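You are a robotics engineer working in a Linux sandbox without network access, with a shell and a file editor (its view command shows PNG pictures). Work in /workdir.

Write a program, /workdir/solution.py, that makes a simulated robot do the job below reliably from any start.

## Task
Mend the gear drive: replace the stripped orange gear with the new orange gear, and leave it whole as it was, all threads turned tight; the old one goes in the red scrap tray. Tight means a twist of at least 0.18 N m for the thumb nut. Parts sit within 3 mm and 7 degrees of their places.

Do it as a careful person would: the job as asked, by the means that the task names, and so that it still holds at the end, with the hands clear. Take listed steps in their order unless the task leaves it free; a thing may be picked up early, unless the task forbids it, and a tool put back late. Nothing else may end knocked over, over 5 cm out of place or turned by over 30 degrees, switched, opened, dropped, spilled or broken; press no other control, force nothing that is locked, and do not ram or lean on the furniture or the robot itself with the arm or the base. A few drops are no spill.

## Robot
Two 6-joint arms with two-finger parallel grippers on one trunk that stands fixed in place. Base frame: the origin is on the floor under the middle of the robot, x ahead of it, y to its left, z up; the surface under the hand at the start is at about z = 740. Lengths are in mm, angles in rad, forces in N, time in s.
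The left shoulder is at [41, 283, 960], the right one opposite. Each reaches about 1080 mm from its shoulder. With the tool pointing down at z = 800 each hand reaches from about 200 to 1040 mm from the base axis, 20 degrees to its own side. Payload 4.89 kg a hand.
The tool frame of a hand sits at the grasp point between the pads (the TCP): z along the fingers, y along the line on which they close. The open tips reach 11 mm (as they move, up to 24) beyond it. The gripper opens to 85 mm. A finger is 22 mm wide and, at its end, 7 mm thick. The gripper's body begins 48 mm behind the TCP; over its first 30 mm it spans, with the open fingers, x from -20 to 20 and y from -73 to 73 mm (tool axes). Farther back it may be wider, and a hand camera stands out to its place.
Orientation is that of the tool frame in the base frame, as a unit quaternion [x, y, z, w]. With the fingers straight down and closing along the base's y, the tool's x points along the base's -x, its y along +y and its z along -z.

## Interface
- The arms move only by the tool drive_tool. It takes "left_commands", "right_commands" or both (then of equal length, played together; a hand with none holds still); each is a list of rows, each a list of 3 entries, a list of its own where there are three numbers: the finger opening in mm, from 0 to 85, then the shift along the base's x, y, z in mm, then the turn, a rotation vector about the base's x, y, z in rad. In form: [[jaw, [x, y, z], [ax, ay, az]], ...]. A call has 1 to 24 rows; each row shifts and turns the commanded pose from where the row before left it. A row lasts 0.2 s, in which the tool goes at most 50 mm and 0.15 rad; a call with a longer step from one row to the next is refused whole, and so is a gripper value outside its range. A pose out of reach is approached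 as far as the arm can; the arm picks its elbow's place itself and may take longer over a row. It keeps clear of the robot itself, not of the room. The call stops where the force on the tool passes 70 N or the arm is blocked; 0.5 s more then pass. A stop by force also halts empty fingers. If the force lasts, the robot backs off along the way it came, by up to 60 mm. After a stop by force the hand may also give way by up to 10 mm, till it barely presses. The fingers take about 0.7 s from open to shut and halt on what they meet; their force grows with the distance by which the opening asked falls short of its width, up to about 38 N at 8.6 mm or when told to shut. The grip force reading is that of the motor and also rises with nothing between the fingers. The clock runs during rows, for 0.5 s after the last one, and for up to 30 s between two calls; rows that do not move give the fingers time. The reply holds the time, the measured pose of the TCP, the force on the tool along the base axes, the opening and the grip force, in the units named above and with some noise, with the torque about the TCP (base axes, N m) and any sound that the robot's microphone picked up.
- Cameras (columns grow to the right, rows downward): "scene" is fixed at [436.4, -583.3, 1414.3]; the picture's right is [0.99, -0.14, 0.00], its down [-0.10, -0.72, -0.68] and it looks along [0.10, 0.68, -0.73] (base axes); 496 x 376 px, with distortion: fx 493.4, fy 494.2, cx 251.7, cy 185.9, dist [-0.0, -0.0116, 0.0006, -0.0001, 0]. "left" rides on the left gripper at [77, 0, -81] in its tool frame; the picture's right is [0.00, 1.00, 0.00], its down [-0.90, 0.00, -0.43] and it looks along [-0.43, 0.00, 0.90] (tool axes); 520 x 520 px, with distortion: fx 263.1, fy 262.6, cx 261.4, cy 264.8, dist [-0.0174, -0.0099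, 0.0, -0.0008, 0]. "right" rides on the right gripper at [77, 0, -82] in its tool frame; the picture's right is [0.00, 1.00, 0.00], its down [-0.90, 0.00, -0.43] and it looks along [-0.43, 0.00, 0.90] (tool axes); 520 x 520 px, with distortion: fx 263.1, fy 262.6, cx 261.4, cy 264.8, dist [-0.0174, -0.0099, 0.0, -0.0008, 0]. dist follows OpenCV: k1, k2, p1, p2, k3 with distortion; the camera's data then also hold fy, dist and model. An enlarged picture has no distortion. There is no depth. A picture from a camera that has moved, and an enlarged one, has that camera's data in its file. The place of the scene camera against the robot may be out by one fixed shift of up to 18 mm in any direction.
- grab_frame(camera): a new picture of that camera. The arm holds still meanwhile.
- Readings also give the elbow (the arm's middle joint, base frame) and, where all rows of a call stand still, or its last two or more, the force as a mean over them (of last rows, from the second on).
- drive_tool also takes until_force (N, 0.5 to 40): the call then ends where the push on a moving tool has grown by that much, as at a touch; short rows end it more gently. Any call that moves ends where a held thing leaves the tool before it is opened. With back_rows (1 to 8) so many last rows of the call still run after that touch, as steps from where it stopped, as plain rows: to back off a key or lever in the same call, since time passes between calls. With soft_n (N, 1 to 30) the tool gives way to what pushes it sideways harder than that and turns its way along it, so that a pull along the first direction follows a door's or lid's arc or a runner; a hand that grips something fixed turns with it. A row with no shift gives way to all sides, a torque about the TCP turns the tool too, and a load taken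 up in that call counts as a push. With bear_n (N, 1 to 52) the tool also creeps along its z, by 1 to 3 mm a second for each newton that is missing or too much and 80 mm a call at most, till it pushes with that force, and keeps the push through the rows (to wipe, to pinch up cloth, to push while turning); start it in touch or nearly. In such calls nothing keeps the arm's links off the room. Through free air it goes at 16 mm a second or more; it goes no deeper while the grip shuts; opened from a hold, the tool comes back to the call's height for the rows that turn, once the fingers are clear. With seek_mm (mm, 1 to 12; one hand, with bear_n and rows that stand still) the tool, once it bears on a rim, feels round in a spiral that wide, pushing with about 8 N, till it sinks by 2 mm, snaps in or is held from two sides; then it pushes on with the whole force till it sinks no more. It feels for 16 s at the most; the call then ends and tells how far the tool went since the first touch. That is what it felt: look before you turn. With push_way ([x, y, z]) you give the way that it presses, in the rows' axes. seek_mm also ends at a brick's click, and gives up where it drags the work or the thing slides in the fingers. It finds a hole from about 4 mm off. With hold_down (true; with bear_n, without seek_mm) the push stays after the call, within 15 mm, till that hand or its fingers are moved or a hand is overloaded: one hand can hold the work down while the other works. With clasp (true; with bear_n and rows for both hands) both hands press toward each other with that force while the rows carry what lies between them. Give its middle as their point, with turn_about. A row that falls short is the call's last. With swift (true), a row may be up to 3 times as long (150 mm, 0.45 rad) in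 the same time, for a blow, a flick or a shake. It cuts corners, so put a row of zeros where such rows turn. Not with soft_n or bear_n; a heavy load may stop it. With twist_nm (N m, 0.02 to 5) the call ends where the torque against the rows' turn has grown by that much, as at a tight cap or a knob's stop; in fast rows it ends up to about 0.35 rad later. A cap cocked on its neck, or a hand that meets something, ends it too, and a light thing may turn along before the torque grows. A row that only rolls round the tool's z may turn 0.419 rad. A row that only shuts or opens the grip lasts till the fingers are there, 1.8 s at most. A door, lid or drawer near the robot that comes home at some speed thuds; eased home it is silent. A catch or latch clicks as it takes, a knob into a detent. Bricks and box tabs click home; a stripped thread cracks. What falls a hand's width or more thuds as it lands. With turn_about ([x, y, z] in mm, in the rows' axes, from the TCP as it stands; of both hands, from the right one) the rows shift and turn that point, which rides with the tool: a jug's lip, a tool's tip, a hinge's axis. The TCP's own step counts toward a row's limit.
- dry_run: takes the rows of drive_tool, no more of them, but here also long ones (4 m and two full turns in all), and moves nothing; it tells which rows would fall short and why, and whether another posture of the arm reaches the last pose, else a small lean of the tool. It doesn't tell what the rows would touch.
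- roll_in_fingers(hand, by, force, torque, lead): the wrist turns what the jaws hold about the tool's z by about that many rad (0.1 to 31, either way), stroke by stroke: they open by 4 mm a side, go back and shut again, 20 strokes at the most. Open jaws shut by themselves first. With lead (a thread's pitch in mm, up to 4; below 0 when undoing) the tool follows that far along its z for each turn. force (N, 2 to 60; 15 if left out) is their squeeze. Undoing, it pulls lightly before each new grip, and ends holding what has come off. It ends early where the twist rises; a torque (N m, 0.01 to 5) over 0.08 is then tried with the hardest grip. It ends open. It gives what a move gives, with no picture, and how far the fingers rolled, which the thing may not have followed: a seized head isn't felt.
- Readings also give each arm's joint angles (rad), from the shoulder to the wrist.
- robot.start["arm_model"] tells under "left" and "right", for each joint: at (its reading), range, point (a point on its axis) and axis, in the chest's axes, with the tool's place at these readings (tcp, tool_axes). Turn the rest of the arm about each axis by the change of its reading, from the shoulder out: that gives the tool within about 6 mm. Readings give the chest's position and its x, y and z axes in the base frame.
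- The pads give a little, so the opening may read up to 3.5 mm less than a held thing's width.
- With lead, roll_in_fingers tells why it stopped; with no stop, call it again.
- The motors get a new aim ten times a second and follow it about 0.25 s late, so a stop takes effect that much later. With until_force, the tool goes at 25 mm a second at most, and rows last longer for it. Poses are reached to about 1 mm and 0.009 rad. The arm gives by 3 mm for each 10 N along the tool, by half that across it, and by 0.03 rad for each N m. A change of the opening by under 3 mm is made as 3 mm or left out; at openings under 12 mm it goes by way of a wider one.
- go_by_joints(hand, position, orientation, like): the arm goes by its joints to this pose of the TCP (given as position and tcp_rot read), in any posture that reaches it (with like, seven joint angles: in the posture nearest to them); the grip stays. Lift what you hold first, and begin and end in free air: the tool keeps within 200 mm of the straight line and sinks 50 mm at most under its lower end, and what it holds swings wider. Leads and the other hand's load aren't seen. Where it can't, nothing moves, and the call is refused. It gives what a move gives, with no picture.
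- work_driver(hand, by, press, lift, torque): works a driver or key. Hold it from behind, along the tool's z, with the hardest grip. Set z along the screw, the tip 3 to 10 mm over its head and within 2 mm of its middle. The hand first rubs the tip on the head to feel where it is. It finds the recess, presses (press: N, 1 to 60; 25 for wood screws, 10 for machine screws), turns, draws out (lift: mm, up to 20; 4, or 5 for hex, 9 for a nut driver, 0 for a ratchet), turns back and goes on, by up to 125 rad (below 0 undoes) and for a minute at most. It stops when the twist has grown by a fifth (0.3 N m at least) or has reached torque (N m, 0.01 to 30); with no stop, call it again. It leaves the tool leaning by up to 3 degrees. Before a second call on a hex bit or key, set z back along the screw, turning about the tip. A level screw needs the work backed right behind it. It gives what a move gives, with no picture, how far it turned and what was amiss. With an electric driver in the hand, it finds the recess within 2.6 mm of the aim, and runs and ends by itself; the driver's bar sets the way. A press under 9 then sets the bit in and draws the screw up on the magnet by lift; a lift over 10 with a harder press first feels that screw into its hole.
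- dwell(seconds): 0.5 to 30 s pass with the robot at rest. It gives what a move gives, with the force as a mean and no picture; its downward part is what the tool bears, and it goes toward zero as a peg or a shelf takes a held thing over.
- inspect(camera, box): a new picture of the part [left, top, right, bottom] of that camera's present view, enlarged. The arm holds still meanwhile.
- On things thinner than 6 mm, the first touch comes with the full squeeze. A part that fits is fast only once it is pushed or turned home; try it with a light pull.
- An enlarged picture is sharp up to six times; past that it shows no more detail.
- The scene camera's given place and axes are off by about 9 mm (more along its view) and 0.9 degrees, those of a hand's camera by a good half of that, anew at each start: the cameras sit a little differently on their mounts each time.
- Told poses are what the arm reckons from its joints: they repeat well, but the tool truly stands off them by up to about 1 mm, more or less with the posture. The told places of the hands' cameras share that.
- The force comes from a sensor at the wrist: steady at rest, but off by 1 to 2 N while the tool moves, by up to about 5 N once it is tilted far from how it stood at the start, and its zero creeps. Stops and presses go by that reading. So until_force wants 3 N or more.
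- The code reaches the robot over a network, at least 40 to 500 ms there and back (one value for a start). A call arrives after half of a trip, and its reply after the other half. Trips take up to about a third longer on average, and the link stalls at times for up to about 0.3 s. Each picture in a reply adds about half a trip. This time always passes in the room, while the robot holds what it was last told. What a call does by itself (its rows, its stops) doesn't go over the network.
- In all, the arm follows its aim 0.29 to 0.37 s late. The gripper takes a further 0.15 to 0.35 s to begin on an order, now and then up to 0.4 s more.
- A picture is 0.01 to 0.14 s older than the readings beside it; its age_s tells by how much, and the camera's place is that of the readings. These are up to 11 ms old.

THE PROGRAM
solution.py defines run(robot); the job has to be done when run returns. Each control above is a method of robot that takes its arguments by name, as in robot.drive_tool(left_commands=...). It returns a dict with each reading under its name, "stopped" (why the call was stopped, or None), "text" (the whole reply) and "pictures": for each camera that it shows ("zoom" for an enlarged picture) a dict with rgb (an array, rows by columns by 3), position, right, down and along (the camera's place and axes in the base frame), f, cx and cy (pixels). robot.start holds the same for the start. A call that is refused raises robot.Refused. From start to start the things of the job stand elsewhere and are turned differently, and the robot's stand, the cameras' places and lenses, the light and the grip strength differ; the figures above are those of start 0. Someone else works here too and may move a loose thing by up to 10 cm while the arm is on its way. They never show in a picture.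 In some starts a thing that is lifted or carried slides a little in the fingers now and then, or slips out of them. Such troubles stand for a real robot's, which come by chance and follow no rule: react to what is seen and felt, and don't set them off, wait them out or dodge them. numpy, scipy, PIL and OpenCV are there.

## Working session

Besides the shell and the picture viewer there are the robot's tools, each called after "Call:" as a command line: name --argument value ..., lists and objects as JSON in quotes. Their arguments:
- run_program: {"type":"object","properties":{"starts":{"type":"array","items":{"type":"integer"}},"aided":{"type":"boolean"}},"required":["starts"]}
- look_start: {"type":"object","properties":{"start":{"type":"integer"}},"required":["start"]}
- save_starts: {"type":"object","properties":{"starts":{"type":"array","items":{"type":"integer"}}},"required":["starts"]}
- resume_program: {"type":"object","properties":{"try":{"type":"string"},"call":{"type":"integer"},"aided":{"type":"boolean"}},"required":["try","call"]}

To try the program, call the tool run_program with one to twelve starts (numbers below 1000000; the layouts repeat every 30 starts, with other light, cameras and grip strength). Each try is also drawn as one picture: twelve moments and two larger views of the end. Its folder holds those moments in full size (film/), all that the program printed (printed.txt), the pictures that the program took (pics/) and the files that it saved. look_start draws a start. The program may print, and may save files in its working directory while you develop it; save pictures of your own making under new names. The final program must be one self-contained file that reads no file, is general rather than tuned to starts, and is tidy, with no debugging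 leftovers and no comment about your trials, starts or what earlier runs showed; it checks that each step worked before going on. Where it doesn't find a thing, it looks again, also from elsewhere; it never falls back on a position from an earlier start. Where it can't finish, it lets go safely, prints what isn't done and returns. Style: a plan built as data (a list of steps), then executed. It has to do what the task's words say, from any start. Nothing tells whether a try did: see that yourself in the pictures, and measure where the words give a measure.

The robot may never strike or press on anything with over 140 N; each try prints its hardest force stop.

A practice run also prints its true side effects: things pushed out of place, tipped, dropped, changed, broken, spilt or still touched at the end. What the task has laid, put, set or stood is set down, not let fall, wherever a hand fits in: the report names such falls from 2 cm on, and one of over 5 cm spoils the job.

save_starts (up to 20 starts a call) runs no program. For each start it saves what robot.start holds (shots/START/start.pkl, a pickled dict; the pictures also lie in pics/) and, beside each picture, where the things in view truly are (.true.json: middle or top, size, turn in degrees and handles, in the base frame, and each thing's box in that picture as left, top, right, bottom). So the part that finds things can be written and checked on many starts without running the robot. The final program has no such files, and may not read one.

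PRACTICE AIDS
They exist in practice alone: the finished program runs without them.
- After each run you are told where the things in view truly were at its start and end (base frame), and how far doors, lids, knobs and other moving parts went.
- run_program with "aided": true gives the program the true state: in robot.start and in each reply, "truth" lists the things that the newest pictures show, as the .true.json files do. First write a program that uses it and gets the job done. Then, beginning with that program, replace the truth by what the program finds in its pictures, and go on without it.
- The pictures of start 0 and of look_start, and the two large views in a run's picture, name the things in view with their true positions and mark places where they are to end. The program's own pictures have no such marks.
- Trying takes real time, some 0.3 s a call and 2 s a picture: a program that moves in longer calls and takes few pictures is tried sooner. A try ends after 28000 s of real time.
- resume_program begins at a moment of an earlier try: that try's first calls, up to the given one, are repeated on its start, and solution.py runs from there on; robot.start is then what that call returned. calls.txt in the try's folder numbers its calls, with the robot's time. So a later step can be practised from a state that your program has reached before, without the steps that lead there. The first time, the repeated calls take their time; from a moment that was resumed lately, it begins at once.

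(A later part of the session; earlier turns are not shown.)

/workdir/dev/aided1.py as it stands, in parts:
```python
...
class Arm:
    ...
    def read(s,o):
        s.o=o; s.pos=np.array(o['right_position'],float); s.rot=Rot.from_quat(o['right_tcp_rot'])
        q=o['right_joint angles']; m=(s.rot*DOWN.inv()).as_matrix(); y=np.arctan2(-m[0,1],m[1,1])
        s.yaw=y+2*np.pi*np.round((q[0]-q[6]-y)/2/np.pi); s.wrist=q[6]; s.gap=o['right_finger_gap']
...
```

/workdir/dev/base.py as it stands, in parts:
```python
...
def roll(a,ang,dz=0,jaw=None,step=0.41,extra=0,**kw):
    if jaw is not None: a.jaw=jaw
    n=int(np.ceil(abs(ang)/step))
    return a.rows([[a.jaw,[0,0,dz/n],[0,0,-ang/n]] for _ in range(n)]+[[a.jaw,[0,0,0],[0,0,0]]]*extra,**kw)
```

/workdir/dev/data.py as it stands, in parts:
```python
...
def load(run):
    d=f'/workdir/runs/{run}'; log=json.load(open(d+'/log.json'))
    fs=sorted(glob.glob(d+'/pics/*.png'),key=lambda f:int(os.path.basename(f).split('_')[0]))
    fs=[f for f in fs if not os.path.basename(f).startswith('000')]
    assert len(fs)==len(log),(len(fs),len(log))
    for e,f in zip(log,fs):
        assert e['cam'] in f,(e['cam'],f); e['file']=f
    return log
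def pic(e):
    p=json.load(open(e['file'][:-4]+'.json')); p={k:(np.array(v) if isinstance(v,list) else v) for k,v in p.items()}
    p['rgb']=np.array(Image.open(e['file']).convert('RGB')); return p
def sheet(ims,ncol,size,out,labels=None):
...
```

```bash
cd /workdir && cat dev/data.py && cat dev/tile.py && cat shots/0/pics/*right.true.json | head -80
```

```text
import json,glob,numpy as np,os
from PIL import Image
def load(run):
    d=f'/workdir/runs/{run}'; log=json.load(open(d+'/log.json'))
    fs=sorted(glob.glob(d+'/pics/*.png'),key=lambda f:int(os.path.basename(f).split('_')[0]))
    fs=[f for f in fs if not os.path.basename(f).startswith('000')]
    assert len(fs)==len(log),(len(fs),len(log))
    for e,f in zip(log,fs):
        assert e['cam'] in f,(e['cam'],f); e['file']=f
    return log
def pic(e):
    p=json.load(open(e['file'][:-4]+'.json')); p={k:(np.array(v) if isinstance(v,list) else v) for k,v in p.items()}
    p['rgb']=np.array(Image.open(e['file']).convert('RGB')); return p
def sheet(ims,ncol,size,out,labels=None):
    import cv2
    o=[]
    for i,im in enumerate(ims):
        s=size/max(im.shape[:2]); im=cv2.resize(im,None,fx=s,fy=s,interpolation=cv2.INTER_AREA if s<1 else cv2.INTER_LINEAR)
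        c=np.zeros((size,size,3),np.uint8); c[:im.shape[0],:im.shape[1]]=im[:size,:size]
        if labels: cv2.putText(c,labels[i],(3,12),0,0.42,(0,255,255),1)
        o.append(c)
    while len(o)%ncol: o.append(np.zeros_like(o[0]))
    Image.fromarray(np.vstack([np.hstack(o[i:i+ncol]) for i in range(0,len(o),ncol)])).save(out)
import sys,numpy as np,cv2
from PIL import Image
out=sys.argv[1]; ncol=int(sys.argv[2]); size=int(sys.argv[3]); fs=sys.argv[4:]
ims=[]
for f in fs:
    im=np.array(Image.open(f).convert('RGB')); s=size/max(im.shape[:2])
    im=cv2.resize(im,None,fx=s,fy=s,interpolation=cv2.INTER_AREA if s<1 else cv2.INTER_CUBIC)
    c=np.zeros((size,size,3),np.uint8); c[:im.shape[0],:im.shape[1]]=im[:size,:size]
    cv2.putText(c,f.split('/')[-1][:-4],(3,14),0,0.45,(0,255,255),1)
    ims.append(c)
while len(ims)%ncol: ims.append(np.zeros_like(ims[0]))
Image.fromarray(np.vstack([np.hstack(ims[i:i+ncol]) for i in range(0,len(ims),ncol)])).save(out)
{"time_s": 0.0, "things": [{"name": "small green gear", "centre": [540.0, -13.0, 782.0], "size": [42.0, 42.0, 9.0], "yaw": -70.0, "tilt": 0, "foot_top_z": [778.0, 787.0], "box": [368, 189, 399, 222]}, {"name": "new orange gear", "centre": [563.0, -246.0, 752.0], "size": [55.0, 55.0, 9.0], "yaw": -132.0, "tilt": 0, "foot_top_z": [748.0, 757.0], "box": [191, 197, 229, 236]}, {"name": "large blue gear", "centre": [540.0, -107.0, 782.0], "size": [58.0, 59.0, 9.0], "yaw": -90.0, "tilt": 0, "foot_top_z": [778.0, 787.0], "box": [291, 182, 333, 228]}, {"name": "wooden strip", "centre": [540.0, -60.0, 792.0], "size": [212.0, 20.0, 5.0], "yaw": -90.0, "tilt": 0, "foot_top_z": [790.0, 795.0], "box": [267, 199, 434, 216]}, {"name": "thumb nut", "centre": [540.0, 32.0, 802.0], "size": [28.0, 28.0, 15.0], "yaw": -90.0, "tilt": 0, "foot_top_z":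 [795.0, 810.0], "box": [413, 198, 440, 222]}, {"name": "thumb nut", "centre": [540.0, -152.0, 802.0], "size": [28.0, 28.0, 15.0], "yaw": -90.0, "tilt": 0, "foot_top_z": [795.0, 810.0], "box": [268, 197, 290, 222]}, {"name": "stripped orange gear", "centre": [540.0, -56.0, 782.0], "size": [55.0, 55.0, 9.0], "yaw": -90.0, "tilt": 0, "foot_top_z": [778.0, 787.0], "box": [332, 184, 369, 227]}, {"name": "red scrap tray", "top": [545.0, 175.0, 752.0], "size": [100.0, 90.0], "yaw": -90.0}, {"name": "red scrap tray", "centre": [545.0, 175.0, 760.0], "size": [110.0, 100.0, 24.0], "yaw": -90.0, "tilt": 0, "foot_top_z": [748.0, 772.0], "box": [454, 169, 546, 243]}, {"name": "drive base", "centre": [540.0, -60.0, 777.0], "size": [216.0, 84.0, 59.0], "yaw": -90.0, "tilt": 0, "foot_top_z": [748.0, 807.0], "box": [264, 169, 431, 234]}, {"name": "black work board", "centre": [505.0, -60.0, 747.0], "size": [680.0, 300.0, 14.0], "yaw": -90.0, "tilt": 0, "foot_top_z": [740.0, 754.0], "box": [61, 42, 546, 271]}, {"name": "gear drive leaflet", "centre": [828.0, 41.0, 873.0], "size": [420.0, 193.0, 265.0], "yaw": -84.0, "tilt": 0, "foot_top_z": [740.0, 1005.0], "box": [258, 296, 546, 546]}, {"name": "yellow painting t-shirt", "centre": [705.0, 471.0, 775.0], "corners": [[605.0, 499.0, 746.0], [642.0, 369.0, 748.0], [790.0, 433.0, 750.0], [773.0, 580.0, 744.0]], "top_z": 867.0, "own_corners": [[710.0, 552.0, 742.0], [728.0, 476.0, 741.0], [607.0, 455.0, 741.0], [778.0, 532.0, 743.0]], "lies_open": 0.17, "neck": [652.0, 379.0, 742.0]}]}
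```

```bash
cd /workdir/dev && python -c "
from data import *
L=load('012_start1')
for i,e in enumerate(L): print(i,e['tag'],end='; ')
sheet([pic(e)['rgb'] for e in L[:24]],6,300,'t.png',[f'{i} '+e['tag'] for i,e in enumerate(L[:24])])
sheet([pic(e)['rgb'] for e in L[24:54]],6,300,'t2.png',[f'{i+24} '+e['tag'] for i,e in enumerate(L[24:54])])
"
```

```text
0 survey0; 1 calib; 2 calib; 3 calib; 4 calib; 5 calib; 6 calib; 7 survey1; 8 drive_nuts-1; 9 drive_nuts-1; 10 drive_nuts-1; 11 nut_on; 12 off_nut; 13 off5_nut; 14 up_nut; 15 nut_parked; 16 drive_nuts1; 17 drive_nuts1; 18 drive_nuts1; 19 nut_on; 20 off_nut; 21 off5_nut; 22 up_nut; 23 nut_parked; 24 drive_strip; 25 drive_strip; 26 drive_strip; 27 grip_strip; 28 grip_strip; 29 up_strip; 30 up_strip; 31 drive_old; 32 drive_old; 33 drive_old; 34 grip_str; 35 up_str; 36 tray; 37 tray_done; 38 drive_peg; 39 drive_peg; 40 drive_peg; 41 gear_search; 42 gear_board; 43 pre; 44 grip_new; 45 up_new; 46 hover_new; 47 seated_new; 48 drive_new; 49 drive_new; 50 drive_new; 51 strip_search; 52 strip_board; 53 strip_board; 54 grip_strip; 55 grip_strip; 56 hover_strip; 57 hover_strip; 58 seated_strip; 59 seated_strip; 60 drive_studs1; 61 drive_studs1; 62 drive_studs1; 63 nut_search; 64 nut_board; 65 grip_nut; 66 hover_nut; 67 seated_nut; 68 snug_nut; 69 tight_nut; 70 drive_studs-1; 71 drive_studs-1; 72 drive_studs-1; 73 nut_search; 74 nut_board; 75 grip_nut; 76 hover_nut; 77 seated_nut; 78 snug_nut; 79 tight_nut; 80 drive_end; 81 drive_end; 82 drive_end; 
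```

View /workdir/dev/t.png

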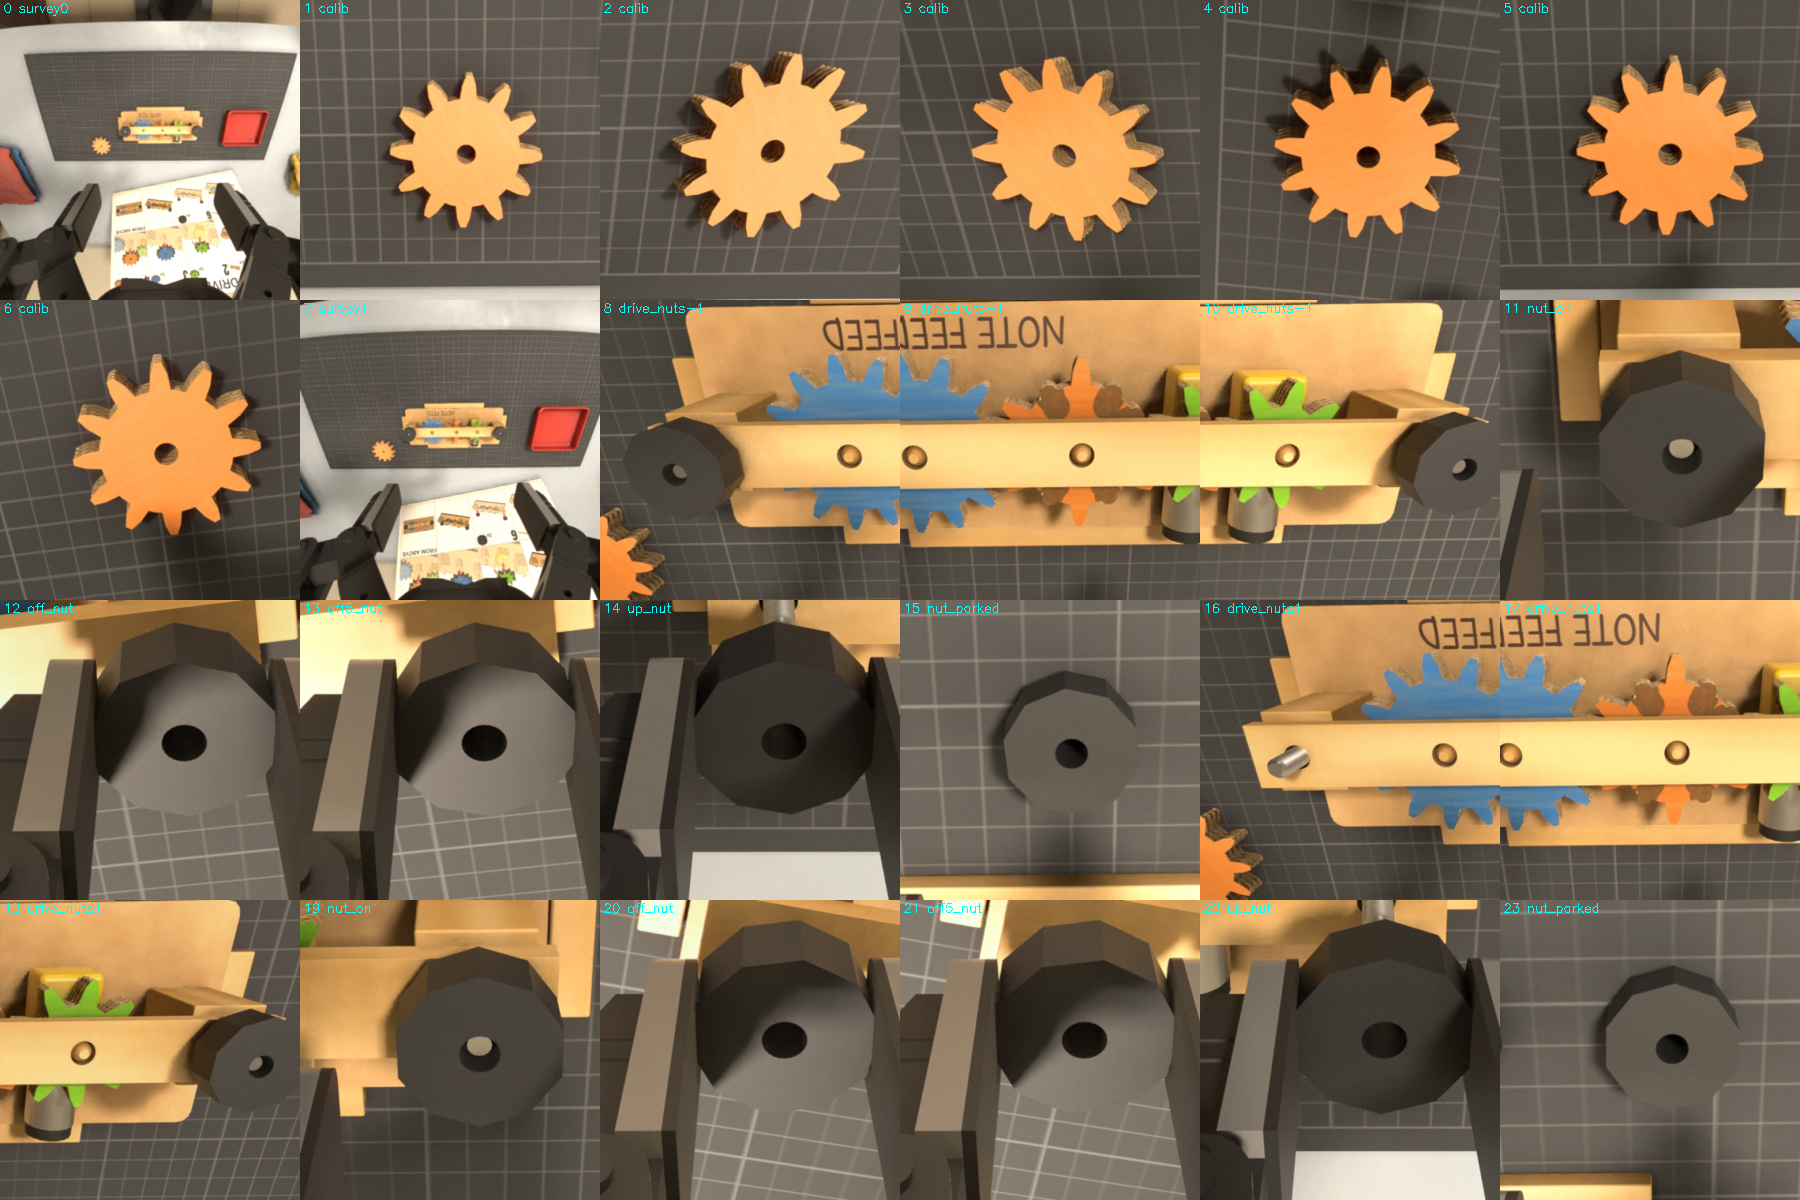

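View /workdir/dev/t2.png

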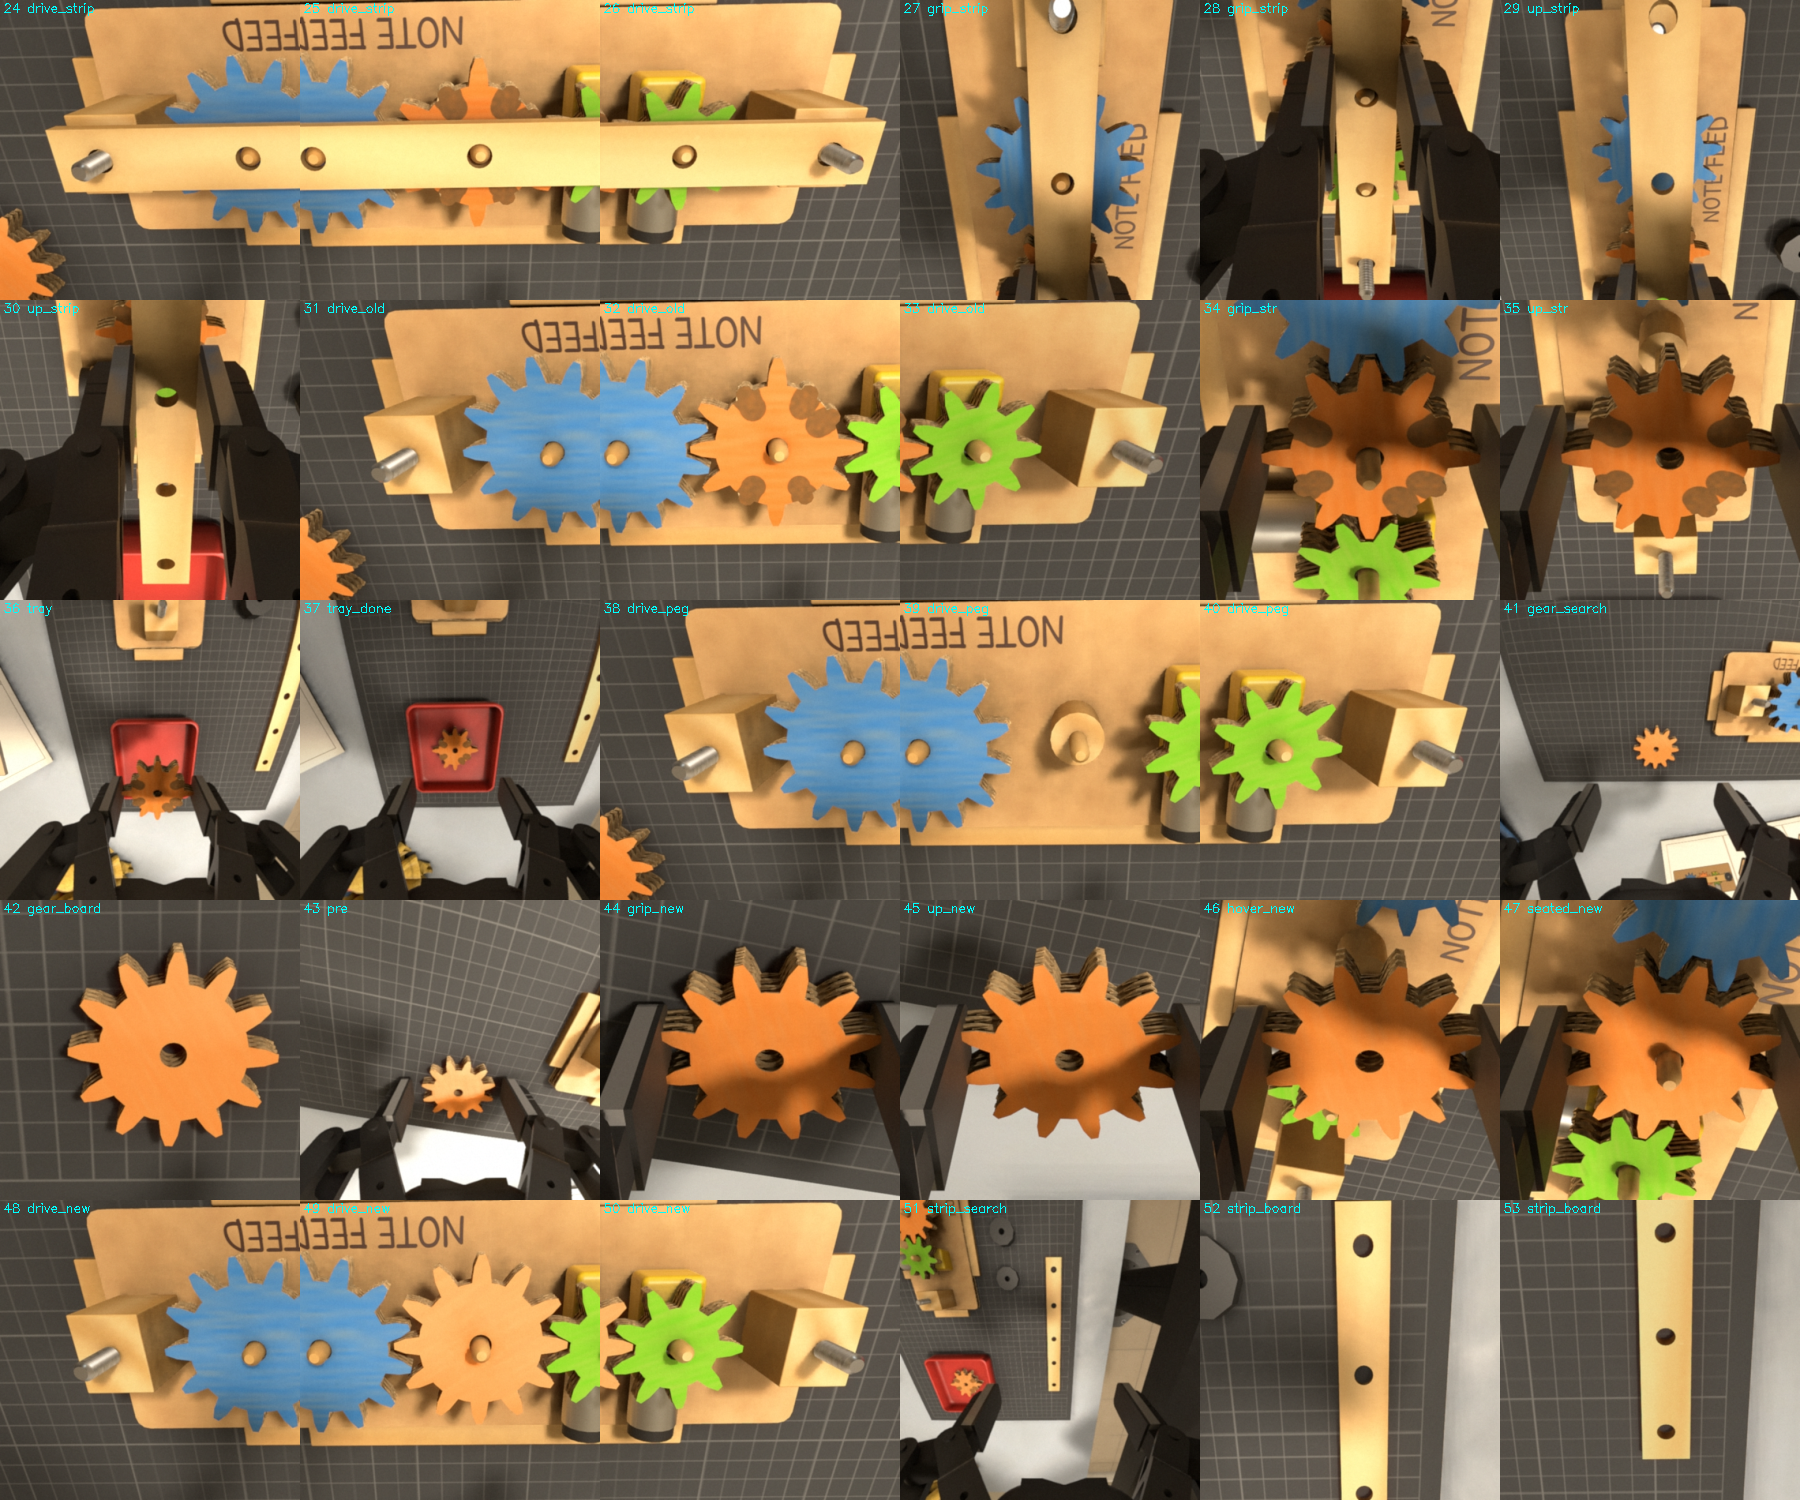

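```bash
cd /workdir/dev && cat > v0.py <<'EOF'
import cv2, numpy as np
from scipy.spatial.transform import Rotation as Rot
from data import *
class Pose:
    def __init__(s,t=(0,0,0),R=np.eye(3)): s.t=np.array(t,float); s.R=np.array(R,float)
    @classmethod
    def flat(c,x,y,z,yaw): return c((x,y,z),Rot.from_euler('z',yaw).as_matrix())
    def __mul__(s,o): return Pose(s.R@o.t+s.t,s.R@o.R)
    def inv(s): return Pose(-s.R.T@s.t,s.R.T)
    def at(s,P): return np.asarray(P,float)@s.R.T+s.t
    def nudged(s,d): return Pose(s.t+d[:3],Rot.from_rotvec(d[3:6]).as_matrix()@s.R)
    @property
    def yaw(s): return np.arctan2(s.R[1,0],s.R[0,0])
PIX=0.0
class View:
    def __init__(s,p,fix=Pose()):
        s.told=Pose(p['position'],np.array([p['right'],p['down'],p['along']]).T); s.cam=s.told*fix
        s.f=p['f']; s.fy=p.get('fy',s.f); s.c=np.array([p['cx'],p['cy']]); s.dist=p.get('dist'); s.rgb=p['rgb']
        s.img=cv2.GaussianBlur(np.log(p['rgb'].astype(np.float32)+20),(0,0),0.7)
    def project(s,P):
        d=(P-s.cam.t)@s.cam.R; z=np.maximum(d[...,2],1e-3); x=d[...,0]/z; y=d[...,1]/z
        if s.dist is not None:
            k1,k2,p1,p2,k3=s.dist; r=np.minimum(x*x+y*y,2.5); k=1+r*(k1+r*(k2+r*k3))
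            x,y=x*k+2*p1*x*y+p2*(r+2*x*x),y*k+p1*(r+2*y*y)+2*p2*x*y
        return np.stack([x*s.f,y*s.fy],-1)+s.c+PIX
    def sample(s,P,img=None):
        uv=s.project(P).astype(np.float32); img=s.img if img is None else img
        ok=(uv>1).all(-1)&(uv<518).all(-1)
        return cv2.remap(img,uv[...,0],uv[...,1],cv2.INTER_LINEAR,borderMode=cv2.BORDER_REPLICATE),ok
    def ortho(s,pose,hx,hy,res,img=None):
        x=np.arange(-hx,hx+res/2,res); y=np.arange(-hy,hy+res/2,res); X,Y=np.meshgrid(x,y)
        return s.sample(pose.at(np.stack([X,Y,0*X],-1)),img)
def poly(V,z=0,step=1.0):
    V=np.array(V,float); P=[];N=[]
    for a,b in zip(V,np.roll(V,-1,0)):
        L=np.linalg.norm(b-a); n=max(1,int(round(L/step))); u=(b-a)/L
        for k in range(n): P.append([*(a+(b-a)*(k+.5)/n),z]); N.append([u[1],-u[0],0])
    P=np.array(P);N=np.array(N); return np.hstack([P,N,np.cross([0,0,1],N)])
def circle(x,y,z,r,hole=False,n=24):
    a=np.arange(n)*2*np.pi/n; N=np.stack([np.cos(a),np.sin(a),0*a],1); P=[x,y,z]+r*N
    if hole: N=-N
    return np.hstack([P,N,np.cross([0,0,1],N)])
def gear(n,prof):
    V=[]
    for k in range(n):
        c,s_=np.cos(2*np.pi*k/n),np.sin(2*np.pi*k/n)
        for r,w in [(r,-w) for r,w in prof]+prof[::-1]: V.append([c*r-s_*w,s_*r+c*w])
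    return V
def edges(view,shape,pose,reach):
    P=pose.at(shape[:,:3]); N=shape[:,3:6]@pose.R.T; T=shape[:,6:9]@pose.R.T
    px=np.linalg.norm(P-view.cam.t,axis=1).mean()/view.f; st=max(px*0.6,0.05); n=int(reach/st)+3; s=np.arange(-n,n+1)*st
    Q=P[:,None]+s[None,:,None]*N[:,None]; v=0; ok=True
    for k in (-0.25,0,0.25):
        a,o=view.sample(Q+k*T[:,None]); v=v+a/3; ok=ok&o.all(1)
    v=np.exp(v); g=np.linalg.norm(v[:,2:]-v[:,:-2],axis=2)/np.linalg.norm(v[:,1:-1],axis=2).mean(1,keepdims=True); s=s[1:-1]
    mid=g[:,1:-1]; peak=(mid>=g[:,:-2])&(mid>g[:,2:]); sc=peak*mid*np.exp(-0.5*(s[1:-1]/reach/0.7)**2)
    i=sc.argmax(1); k=np.arange(len(P)); a,b,c=g[k,i],g[k,i+1],g[k,i+2]
    off=s[i+1]+st*0.5*(a-c)/np.minimum(a-2*b+c,-1e-9); ok&=sc.max(1)>0.008
    off=np.where(ok,off,0); m=np.cross(T,P+off[:,None]*N-view.cam.t); m/=np.linalg.norm(m,axis=1,keepdims=True)
    return P,m,(m*N).sum(1)*off,ok,off
def fit(views,shape,pose,sig,fix=None,fsig=None,reaches=(2,1.2,.7,.5,.5)):
    x=np.zeros(12); S=np.r_[sig,fsig if fix is not None else [1e-6]*6]
    for reach in reaches:
        p=pose.nudged(x); J=[];r=[];info=[]
        for v in views:
            if fix is not None: v.cam=v.told*fix.nudged(x[6:])
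            P,m,e,ok,off=edges(v,shape(v,p) if callable(shape) else shape,p,reach); Rc=v.told.R
            J.append(np.hstack([m,np.cross(P-p.t,m),-m@Rc,-np.cross(P-v.cam.t,m)@Rc])[ok]); r.append(e[ok]); info.append((off,ok))
        J=np.vstack(J); r=np.concatenate(r); d=np.zeros(12)
        for k in range(8):
            sc=max(reach*0.25*0.8**k,0.08); w=1/(1+((r-J@d)/sc)**2)**1.5/0.3**2
            d=np.linalg.solve(J.T@(J*w[:,None])+np.diag(1/S**2),J.T@(w*r)-x/S**2)
        x+=d
    return pose.nudged(x),(fix.nudged(x[6:]) if fix is not None else None),info
def truth(e,name,near=None):
    ts=[t for t in e['truth'] if t['name']==name]
    if not ts: return None
    t=ts[0] if near is None else min(ts,key=lambda t:np.hypot(t['centre'][0]-near[0],t['centre'][1]-near[1]))
    return t
RUNS=['012_start1','013_start4','013_start12','013_start17','013_start23']
EOF
cat > a1.py <<'EOF'
from v0 import *
L=load(RUNS[0]); E=[e for e in L if e['tag']=='calib']; print({k:v for k,v in pic(E[0]).items() if k!='rgb'})
t=truth(E[0],'new orange gear'); print(t)
ims=[]
for e in E:
    v=View(pic(e)); p=Pose.flat(t['centre'][0],t['centre'][1],757,np.radians(t['yaw']))
    im,_=v.ortho(p,40,40,0.1,v.rgb); im=im.copy()
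    for k in range(0,801,100): cv2.line(im,(k,0),(k,800),(0,255,255),1); cv2.line(im,(0,k),(800,k),(0,255,255),1)
    ims.append(im)
sheet([ims[0],ims[4]],2,800,'t.png')
EOF
python a1.py
```

```text
{'position': array([ 473.1, -288.1, 1081.5]), 'right': array([-1.8e-03,  1.0e+00,  1.0e-04]), 'down': array([0.9031, 0.0016, 0.4295]), 'along': array([ 4.295e-01,  8.000e-04, -9.031e-01]), 'f': 1544.8, 'cx': 255.9, 'cy': 595.1, 'age_s': 0.025}
{'name': 'new orange gear', 'centre': [550.0, -287.0, 752.0], 'yaw': 28.0, 'tilt': 0}
```

View /workdir/dev/t.png

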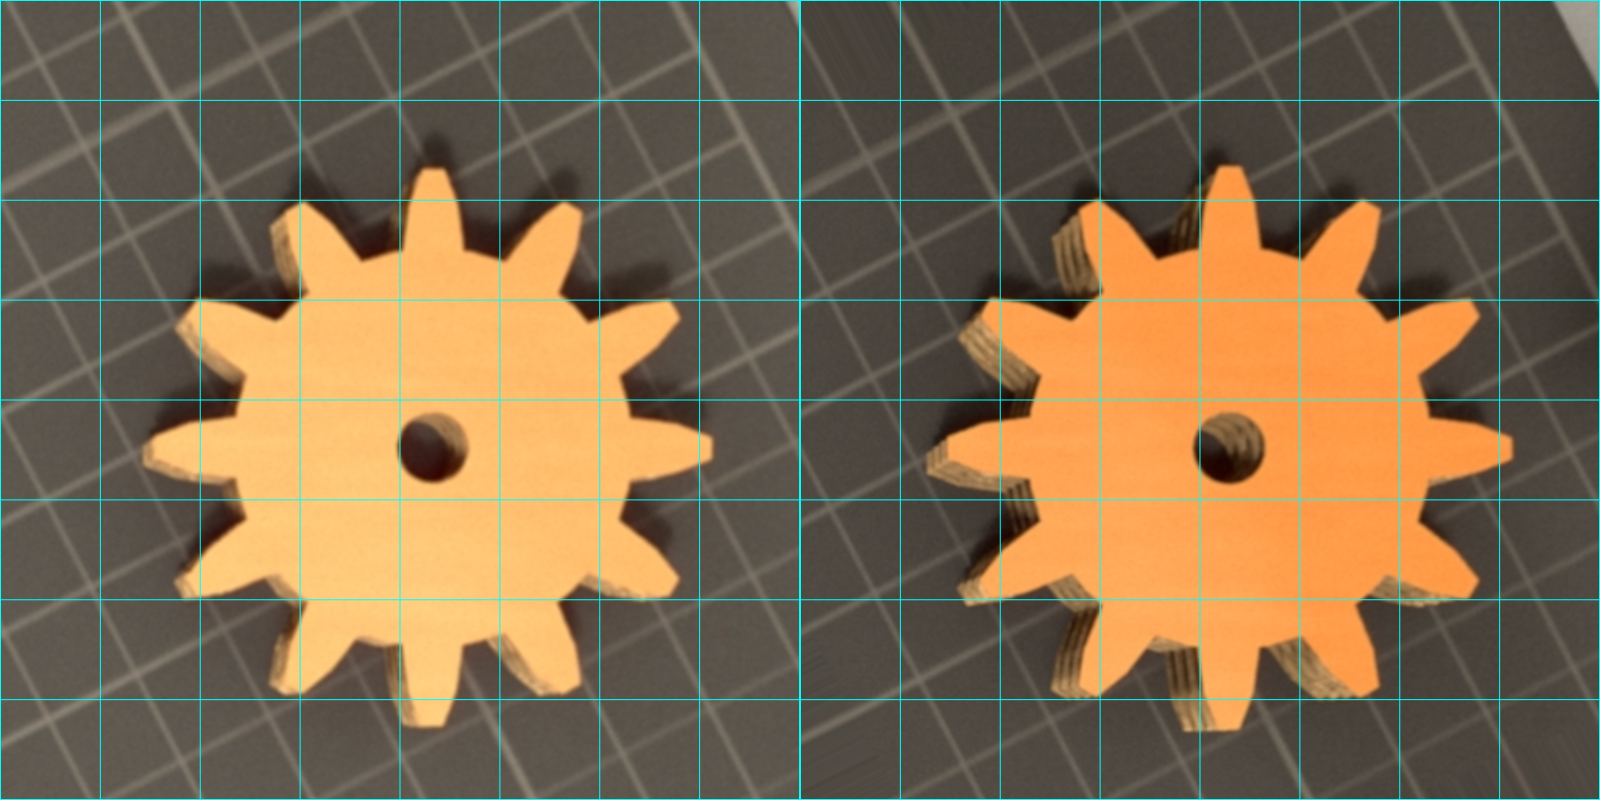

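```bash
cd /workdir/dev && cat >> v0.py <<'EOF'
def field(img,ok,blur):
    gx=cv2.Sobel(img,cv2.CV_32F,1,0)/8; gy=cv2.Sobel(img,cv2.CV_32F,0,1)/8
    a=(gx*gx-gy*gy).sum(2); b=(2*gx*gy).sum(2); m=(gx*gx+gy*gy).sum(2); w=ok/(m+0.015**2)
    return [cv2.GaussianBlur((k*w).astype(np.float32),(0,0),blur) for k in (a,b)]
def match(view,shape,pose,hx,hy,yaws,res=0.4,blur=1.0):
    ext=np.hypot(shape[:,0],shape[:,1]).max()+res; n=int(ext/res)+1; nx=int(hx/res); ny=int(hy/res)
    img,ok=view.ortho(pose,(nx+n)*res,(ny+n)*res,res); F=field(img,ok,blur); best=(-1,None)
    for y in yaws:
        R=Rot.from_euler('z',y).as_matrix(); P=np.round((shape[:,:3]@R.T)[:,:2]/res).astype(int)+n; N=shape[:,3:6]@R.T
        sc=0
        for f,w in zip(F,(N[:,0]**2-N[:,1]**2,2*N[:,0]*N[:,1])):
            T=np.zeros((2*n+1,2*n+1),np.float32); np.add.at(T,(P[:,1],P[:,0]),w/len(P)); sc=sc+cv2.matchTemplate(f,T,cv2.TM_CCORR)
        j,i=np.unravel_index(sc.argmax(),sc.shape)
        if sc[j,i]>best[0]: best=(sc[j,i],pose*Pose(((i-nx)*res,(j-ny)*res,0),R))
    return best
EOF
cat > a2.py <<'EOF'
import v0,pickle,sys
from v0 import *
prof=[(19.4,3.05),(23.8,2.45),(27.7,1.2)]
G=np.vstack([poly(gear(12,prof),step=1.5),circle(0,0,0,3.45,True)])
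def calib(E):
    t=truth(E[0],'new orange gear'); V=[View(pic(e)) for e in E]; ps=[]
    for v in V:
        s,p=match(v,G,Pose.flat(t['centre'][0],t['centre'][1],757,np.radians(t['yaw'])),14,14,np.radians([-2,0,2])); ps.append((s,p))
    # linear start from the centres
    A=[];b=[]
    for v,(s,p) in zip(V,ps):
        ray=p.t-v.cam.t; ray/=np.linalg.norm(ray); M=np.eye(3)-np.outer(ray,ray); Rc=v.told.R
        A.append(np.hstack([M[:,:2],-M@Rc,-np.cross(p.t-v.cam.t,M)@Rc])); b.append(np.zeros(3)+M@(p.t-ps[0][1].t))
    A=np.vstack(A); b=np.concatenate(b); S=np.array([50,50,4,4,4,.008,.008,.008])
    x=np.linalg.solve(A.T@A/.09+np.diag(1/S**2),A.T@b/.09)
    p=ps[0][1].nudged(np.r_[x[:2],0,0,0,0]); fix=Pose().nudged(x[2:])
    p,fix,info=fit(V,G,p,[5,5,1e-4,1e-5,1e-5,.1],fix,[5,5,5,.02,.02,.02],reaches=(2,1.5,1,.7,.5,.5))
    return V,p,fix,info,[round(float(s),2) for s,_ in ps],t
if __name__=='__main__':
  out={}
  for run in RUNS:
    L=load(run); E=[e for e in L if e['tag']=='calib']
    V,p,fix,info,sc,t=calib(E)
    print(run,sc,p.t.round(2),t['centre'],'fix',fix.t.round(2),np.degrees(Rot.from_matrix(fix.R).as_rotvec()).round(2))
    res=[]
    for v in V:
        q,_,inf=fit([v],G,p,[5,5,5,1e-5,1e-5,.1],reaches=(1,.7,.5)); res.append(np.r_[q.t-p.t,np.degrees(q.yaw-p.yaw)])
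    print('   per view',np.array(res).round(2).tolist())
    off=np.array([np.where(ok,o,np.nan) for o,ok in info]); n=(len(G)-24)//12
    print('   prof',np.nanmedian(off[1:,:-24].reshape(-1,n),0).round(2),'bore',np.nanmedian(off[1:,-24:]).round(2))
    out[run]=(fix.t,fix.R)
  print(G[:n,:2].round(1).tolist())
  pickle.dump(out,open('fix.pkl','wb'))
EOF
python a2.py
```

```text
012_start1 [0.78, 0.71, 0.7, 0.73, 0.7, 0.68] [ 549.8  -286.95  757.  ] [550.0, -287.0, 752.0] fix [-4.11  0.44  4.8 ] [ 0.4  -0.36  0.42]
   per view [[0.43, 0.06, -1.85, -0.0], [0.4, 0.79, -1.6, -0.0], [0.25, -0.64, -1.19, -0.0], [-0.1, 0.75, -1.55, -0.01], [0.43, 0.25, -1.53, 0.0], [0.04, -0.61, -1.32, 0.02]]
   prof [-0.04 -0.03 -0.04 -0.03 -0.11 -0.2  -0.25 -0.23 -0.19 -0.09 -0.02 -0.04
 -0.03 -0.05  0.02  0.09  0.04] bore -0.02
013_start4 [0.72, 0.54, 0.56, 0.55, 0.51, 0.51] [438.52 -81.29 757.  ] [439.0, -82.0, 752.0] fix [-3.85 -1.73  9.13] [-0.26 -0.02 -0.03]
   per view [[0.64, -0.01, -2.63, 0.01], [0.28, 0.77, -1.2, -0.02], [0.55, -0.85, -1.97, -0.01], [-0.05, 0.63, -1.37, -0.03], [0.48, -0.01, -1.41, -0.01], [-0.04, -0.73, -1.44, 0.0]]
   prof [-0.05 -0.07 -0.05 -0.03 -0.1  -0.18 -0.22 -0.24 -0.21 -0.12 -0.06 -0.05
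 -0.06 -0.06  0.04  0.08  0.03] bore -0.05
013_start12 [0.71, 0.69, 0.65, 0.69, 0.65, 0.61] [ 320.37 -362.18  757.  ] [320.0, -362.0, 752.0] fix [ 1.26 -4.31 -4.46] [-0.64 -0.15 -0.43]
   per view [[0.48, -0.03, -1.89, -0.01], [0.51, 0.86, -1.64, 0.08], [0.45, -0.74, -1.39, -0.03], [-0.1, 0.76, -1.52, 0.03], [0.66, -0.1, -1.42, 0.02], [-0.05, -0.64, -1.36, -0.01]]
   prof [-0.07 -0.06 -0.06 -0.04 -0.12 -0.2  -0.21 -0.21 -0.17 -0.11 -0.04 -0.08
 -0.07 -0.08  0.02  0.09  0.04] bore -0.08
013_start17 [0.75, 0.71, 0.67, 0.71, 0.67, 0.67] [ 370.97 -261.56  757.  ] [372.0, -261.0, 752.0] fix [-1.05 -1.04  2.61] [0.47 0.23 0.22]
   per view [[0.79, -0.03, -3.12, -0.02], [0.78, 1.32, -1.83, -0.04], [0.42, -0.78, -1.47, 0.04], [-0.12, 0.69, -1.73, -0.03], [0.61, 0.01, -1.62, -0.01], [-0.1, -0.66, -1.38, 0.01]]
   prof [-0.09 -0.04 -0.05 -0.04 -0.1  -0.17 -0.23 -0.22 -0.19 -0.11 -0.06 -0.07
 -0.07 -0.09  0.01  0.06  0.02] bore -0.07
013_start23 [0.73, 0.61, 0.69, 0.66, 0.66, 0.63] [ 467.66 -244.37  757.  ] [468.0, -244.0, 752.0] fix [-6.43 -2.65  4.06] [ 0.29 -0.58  0.03]
   per view [[0.81, 0.05, -3.06, -0.03], [0.46, 1.06, -1.77, -0.04], [0.46, -0.88, -1.69, 0.03], [-0.1, 0.74, -1.64, -0.04], [0.86, 0.09, -1.92, 0.01], [0.0, -0.8, -1.63, 0.02]]
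   prof [-0.1  -0.1  -0.1  -0.07 -0.15 -0.21 -0.27 -0.27 -0.23 -0.15 -0.09 -0.1
 -0.1  -0.11  0.    0.04 -0.  ] bore -0.09
[[20.1, -2.9], [21.6, -2.8], [23.1, -2.6], [24.4, -2.2], [25.8, -1.8], [27.0, -1.4], [27.7, -0.6], [27.7, 0.6], [27.0, 1.4], [25.8, 1.8], [24.4, 2.2], [23.1, 2.6], [21.6, 2.8], [20.1, 2.9], [19.2, 3.7], [18.9, 5.1], [18.5, 6.4]]
```

```bash
cd /workdir/dev && sed -i 's/^prof=.*/prof=[(19.44,3.0),(23.8,2.42),(27.48,1.12)]/; s/3.45,True/3.5,True/' a2.py && python a2.py
```

```text
012_start1 [0.81, 0.74, 0.73, 0.76, 0.73, 0.7] [ 549.81 -286.97  757.  ] [550.0, -287.0, 752.0] fix [-4.13  0.44  4.86] [ 0.41 -0.35  0.42]
   per view [[-0.08, 0.03, 0.34, -0.0], [0.06, 0.07, -0.27, -0.01], [-0.07, 0.01, 0.11, -0.0], [-0.01, 0.19, -0.25, -0.01], [-0.13, 0.22, -0.29, -0.0], [0.06, -0.05, -0.08, 0.02]]
   prof [-0.02 -0.   -0.    0.01 -0.02 -0.06 -0.02 -0.06 -0.01  0.01 -0.   -0.
 -0.01  0.    0.06  0.02] bore 0.02
013_start4 [0.75, 0.57, 0.6, 0.57, 0.54, 0.53] [438.53 -81.3  757.  ] [439.0, -82.0, 752.0] fix [-3.86 -1.71  9.31] [-0.25 -0.02 -0.03]
   per view [[0.12, -0.02, -0.49, 0.02], [-0.0, 0.06, -0.02, -0.01], [0.29, -0.22, -0.88, -0.01], [0.02, 0.12, -0.26, -0.01], [-0.04, -0.04, -0.31, 0.0], [-0.01, -0.23, -0.34, 0.01]]
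   prof [-0.   -0.02 -0.02  0.01 -0.01 -0.06 -0.03 -0.08 -0.04 -0.01 -0.03 -0.03
 -0.02 -0.    0.04 -0.01] bore 0.01
013_start12 [0.76, 0.74, 0.71, 0.75, 0.7, 0.67] [ 320.4  -362.18  757.  ] [320.0, -362.0, 752.0] fix [ 1.2  -4.32 -4.34] [-0.64 -0.13 -0.43]
   per view [[0.15, -0.02, -0.55, 0.01], [0.11, 0.18, -0.31, 0.08], [0.07, -0.08, -0.16, -0.05], [-0.04, 0.17, -0.31, 0.03], [0.08, -0.1, -0.28, 0.01], [0.01, -0.09, -0.24, -0.03]]
   prof [-0.04 -0.04 -0.04 -0.01 -0.04 -0.07 -0.01 -0.07 -0.03 -0.   -0.05 -0.04
 -0.04 -0.    0.04 -0.  ] bore -0.03
013_start17 [0.77, 0.74, 0.7, 0.74, 0.69, 0.69] [ 370.95 -261.6   757.  ] [372.0, -261.0, 752.0] fix [-0.99 -0.93  2.62] [0.5  0.21 0.26]
   per view [[0.2, -0.01, -0.77, -0.03], [0.55, 0.7, -0.43, -0.05], [0.05, -0.1, -0.16, 0.04], [-0.0, 0.19, -0.43, -0.04], [0.07, 0.04, -0.29, -0.01], [-0.01, -0.06, -0.09, 0.0]]
   prof [-0.03 -0.03 -0.03 -0.   -0.03 -0.06 -0.01 -0.06 -0.03 -0.   -0.03 -0.03
 -0.04 -0.01  0.04 -0.01] bore -0.02
013_start23 [0.76, 0.64, 0.72, 0.69, 0.69, 0.66] [ 467.69 -244.38  757.  ] [468.0, -244.0, 752.0] fix [-6.42 -2.61  4.19] [ 0.3  -0.58  0.04]
   per view [[0.31, 0.0, -1.1, -0.02], [0.15, 0.38, -0.59, -0.03], [0.14, -0.27, -0.51, 0.05], [-0.02, 0.25, -0.53, -0.02], [0.33, 0.05, -0.85, 0.02], [-0.0, -0.25, -0.48, 0.03]]
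   prof [-0.07 -0.07 -0.07 -0.03 -0.07 -0.1  -0.06 -0.09 -0.06 -0.03 -0.06 -0.05
 -0.07 -0.04  0.01 -0.04] bore -0.03
[[20.2, -2.9], [21.6, -2.7], [23.1, -2.5], [24.4, -2.2], [25.6, -1.8], [26.9, -1.3], [27.5, 0.0], [26.9, 1.3], [25.6, 1.8], [24.4, 2.2], [23.1, 2.5], [21.6, 2.7], [20.2, 2.9], [19.3, 3.7], [18.9, 5.1], [18.5, 6.4]]
```

```bash
cd /workdir/dev && cat >> v0.py <<'EOF'
import pickle,os
def views(run,tag,L=None):
    fix=Pose(*pickle.load(open('/workdir/dev/fix.pkl','rb'))[run]); L=L or load(run)
    E=[e for e in L if e['tag']==tag]; return E,[View(pic(e),fix) for e in E]
def grid(v,pose,h,res,step):
    im,_=v.ortho(pose,h,h,res,v.rgb); im=im.copy(); n=im.shape[0]
    for k in np.arange(-int(h/step),int(h/step)+1):
        c=int(round((k*step+h)/res)); col=(255,0,255) if k==0 else (0,255,255)
        im[::4,min(c,n-1)]=col; im[min(c,n-1),::4]=col
    return im
def draw(v,shape,pose,info=None):
    im=cv2.resize(v.rgb,None,fx=2,fy=2,interpolation=cv2.INTER_CUBIC); uv=v.project(pose.at(shape[:,:3]))*2+0.5
    for i,(u,w) in enumerate(uv):
        good=info is None or (info[1][i] and abs(info[0][i])<0.25)
        if abs(u)<3000 and abs(w)<3000: cv2.circle(im,(int(u*8),int(w*8)),14,(0,255,0) if good else (255,0,255),-1,cv2.LINE_AA,3)
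    return im
EOF
cat > a3.py <<'EOF'
from v0 import *
run=RUNS[0]; E,V=views(run,'drive_peg'); t=truth(E[1],'drive base'); print(t); c=t['centre']
P=lambda y,z:Pose.flat(c[0],c[1]+y,z,0)
ims=[grid(V[0],P(-92,790),20,.07,5),grid(V[0],P(-92,807),10,.035,2),grid(V[2],P(92,790),20,.07,5),grid(V[1],P(4.5,778),10,.035,2),grid(V[1],P(4.5,795.5),10,.035,2),grid(V[2],P(92,807),10,.035,2)]
sheet(ims,3,572,'t.png',['post-','stud-','post+','spacer','pegtip','stud+'])
EOF
python a3.py
```

```text
{'name': 'drive base', 'centre': [490.0, -110.0, 777.0], 'yaw': -90.0, 'tilt': 0}
```

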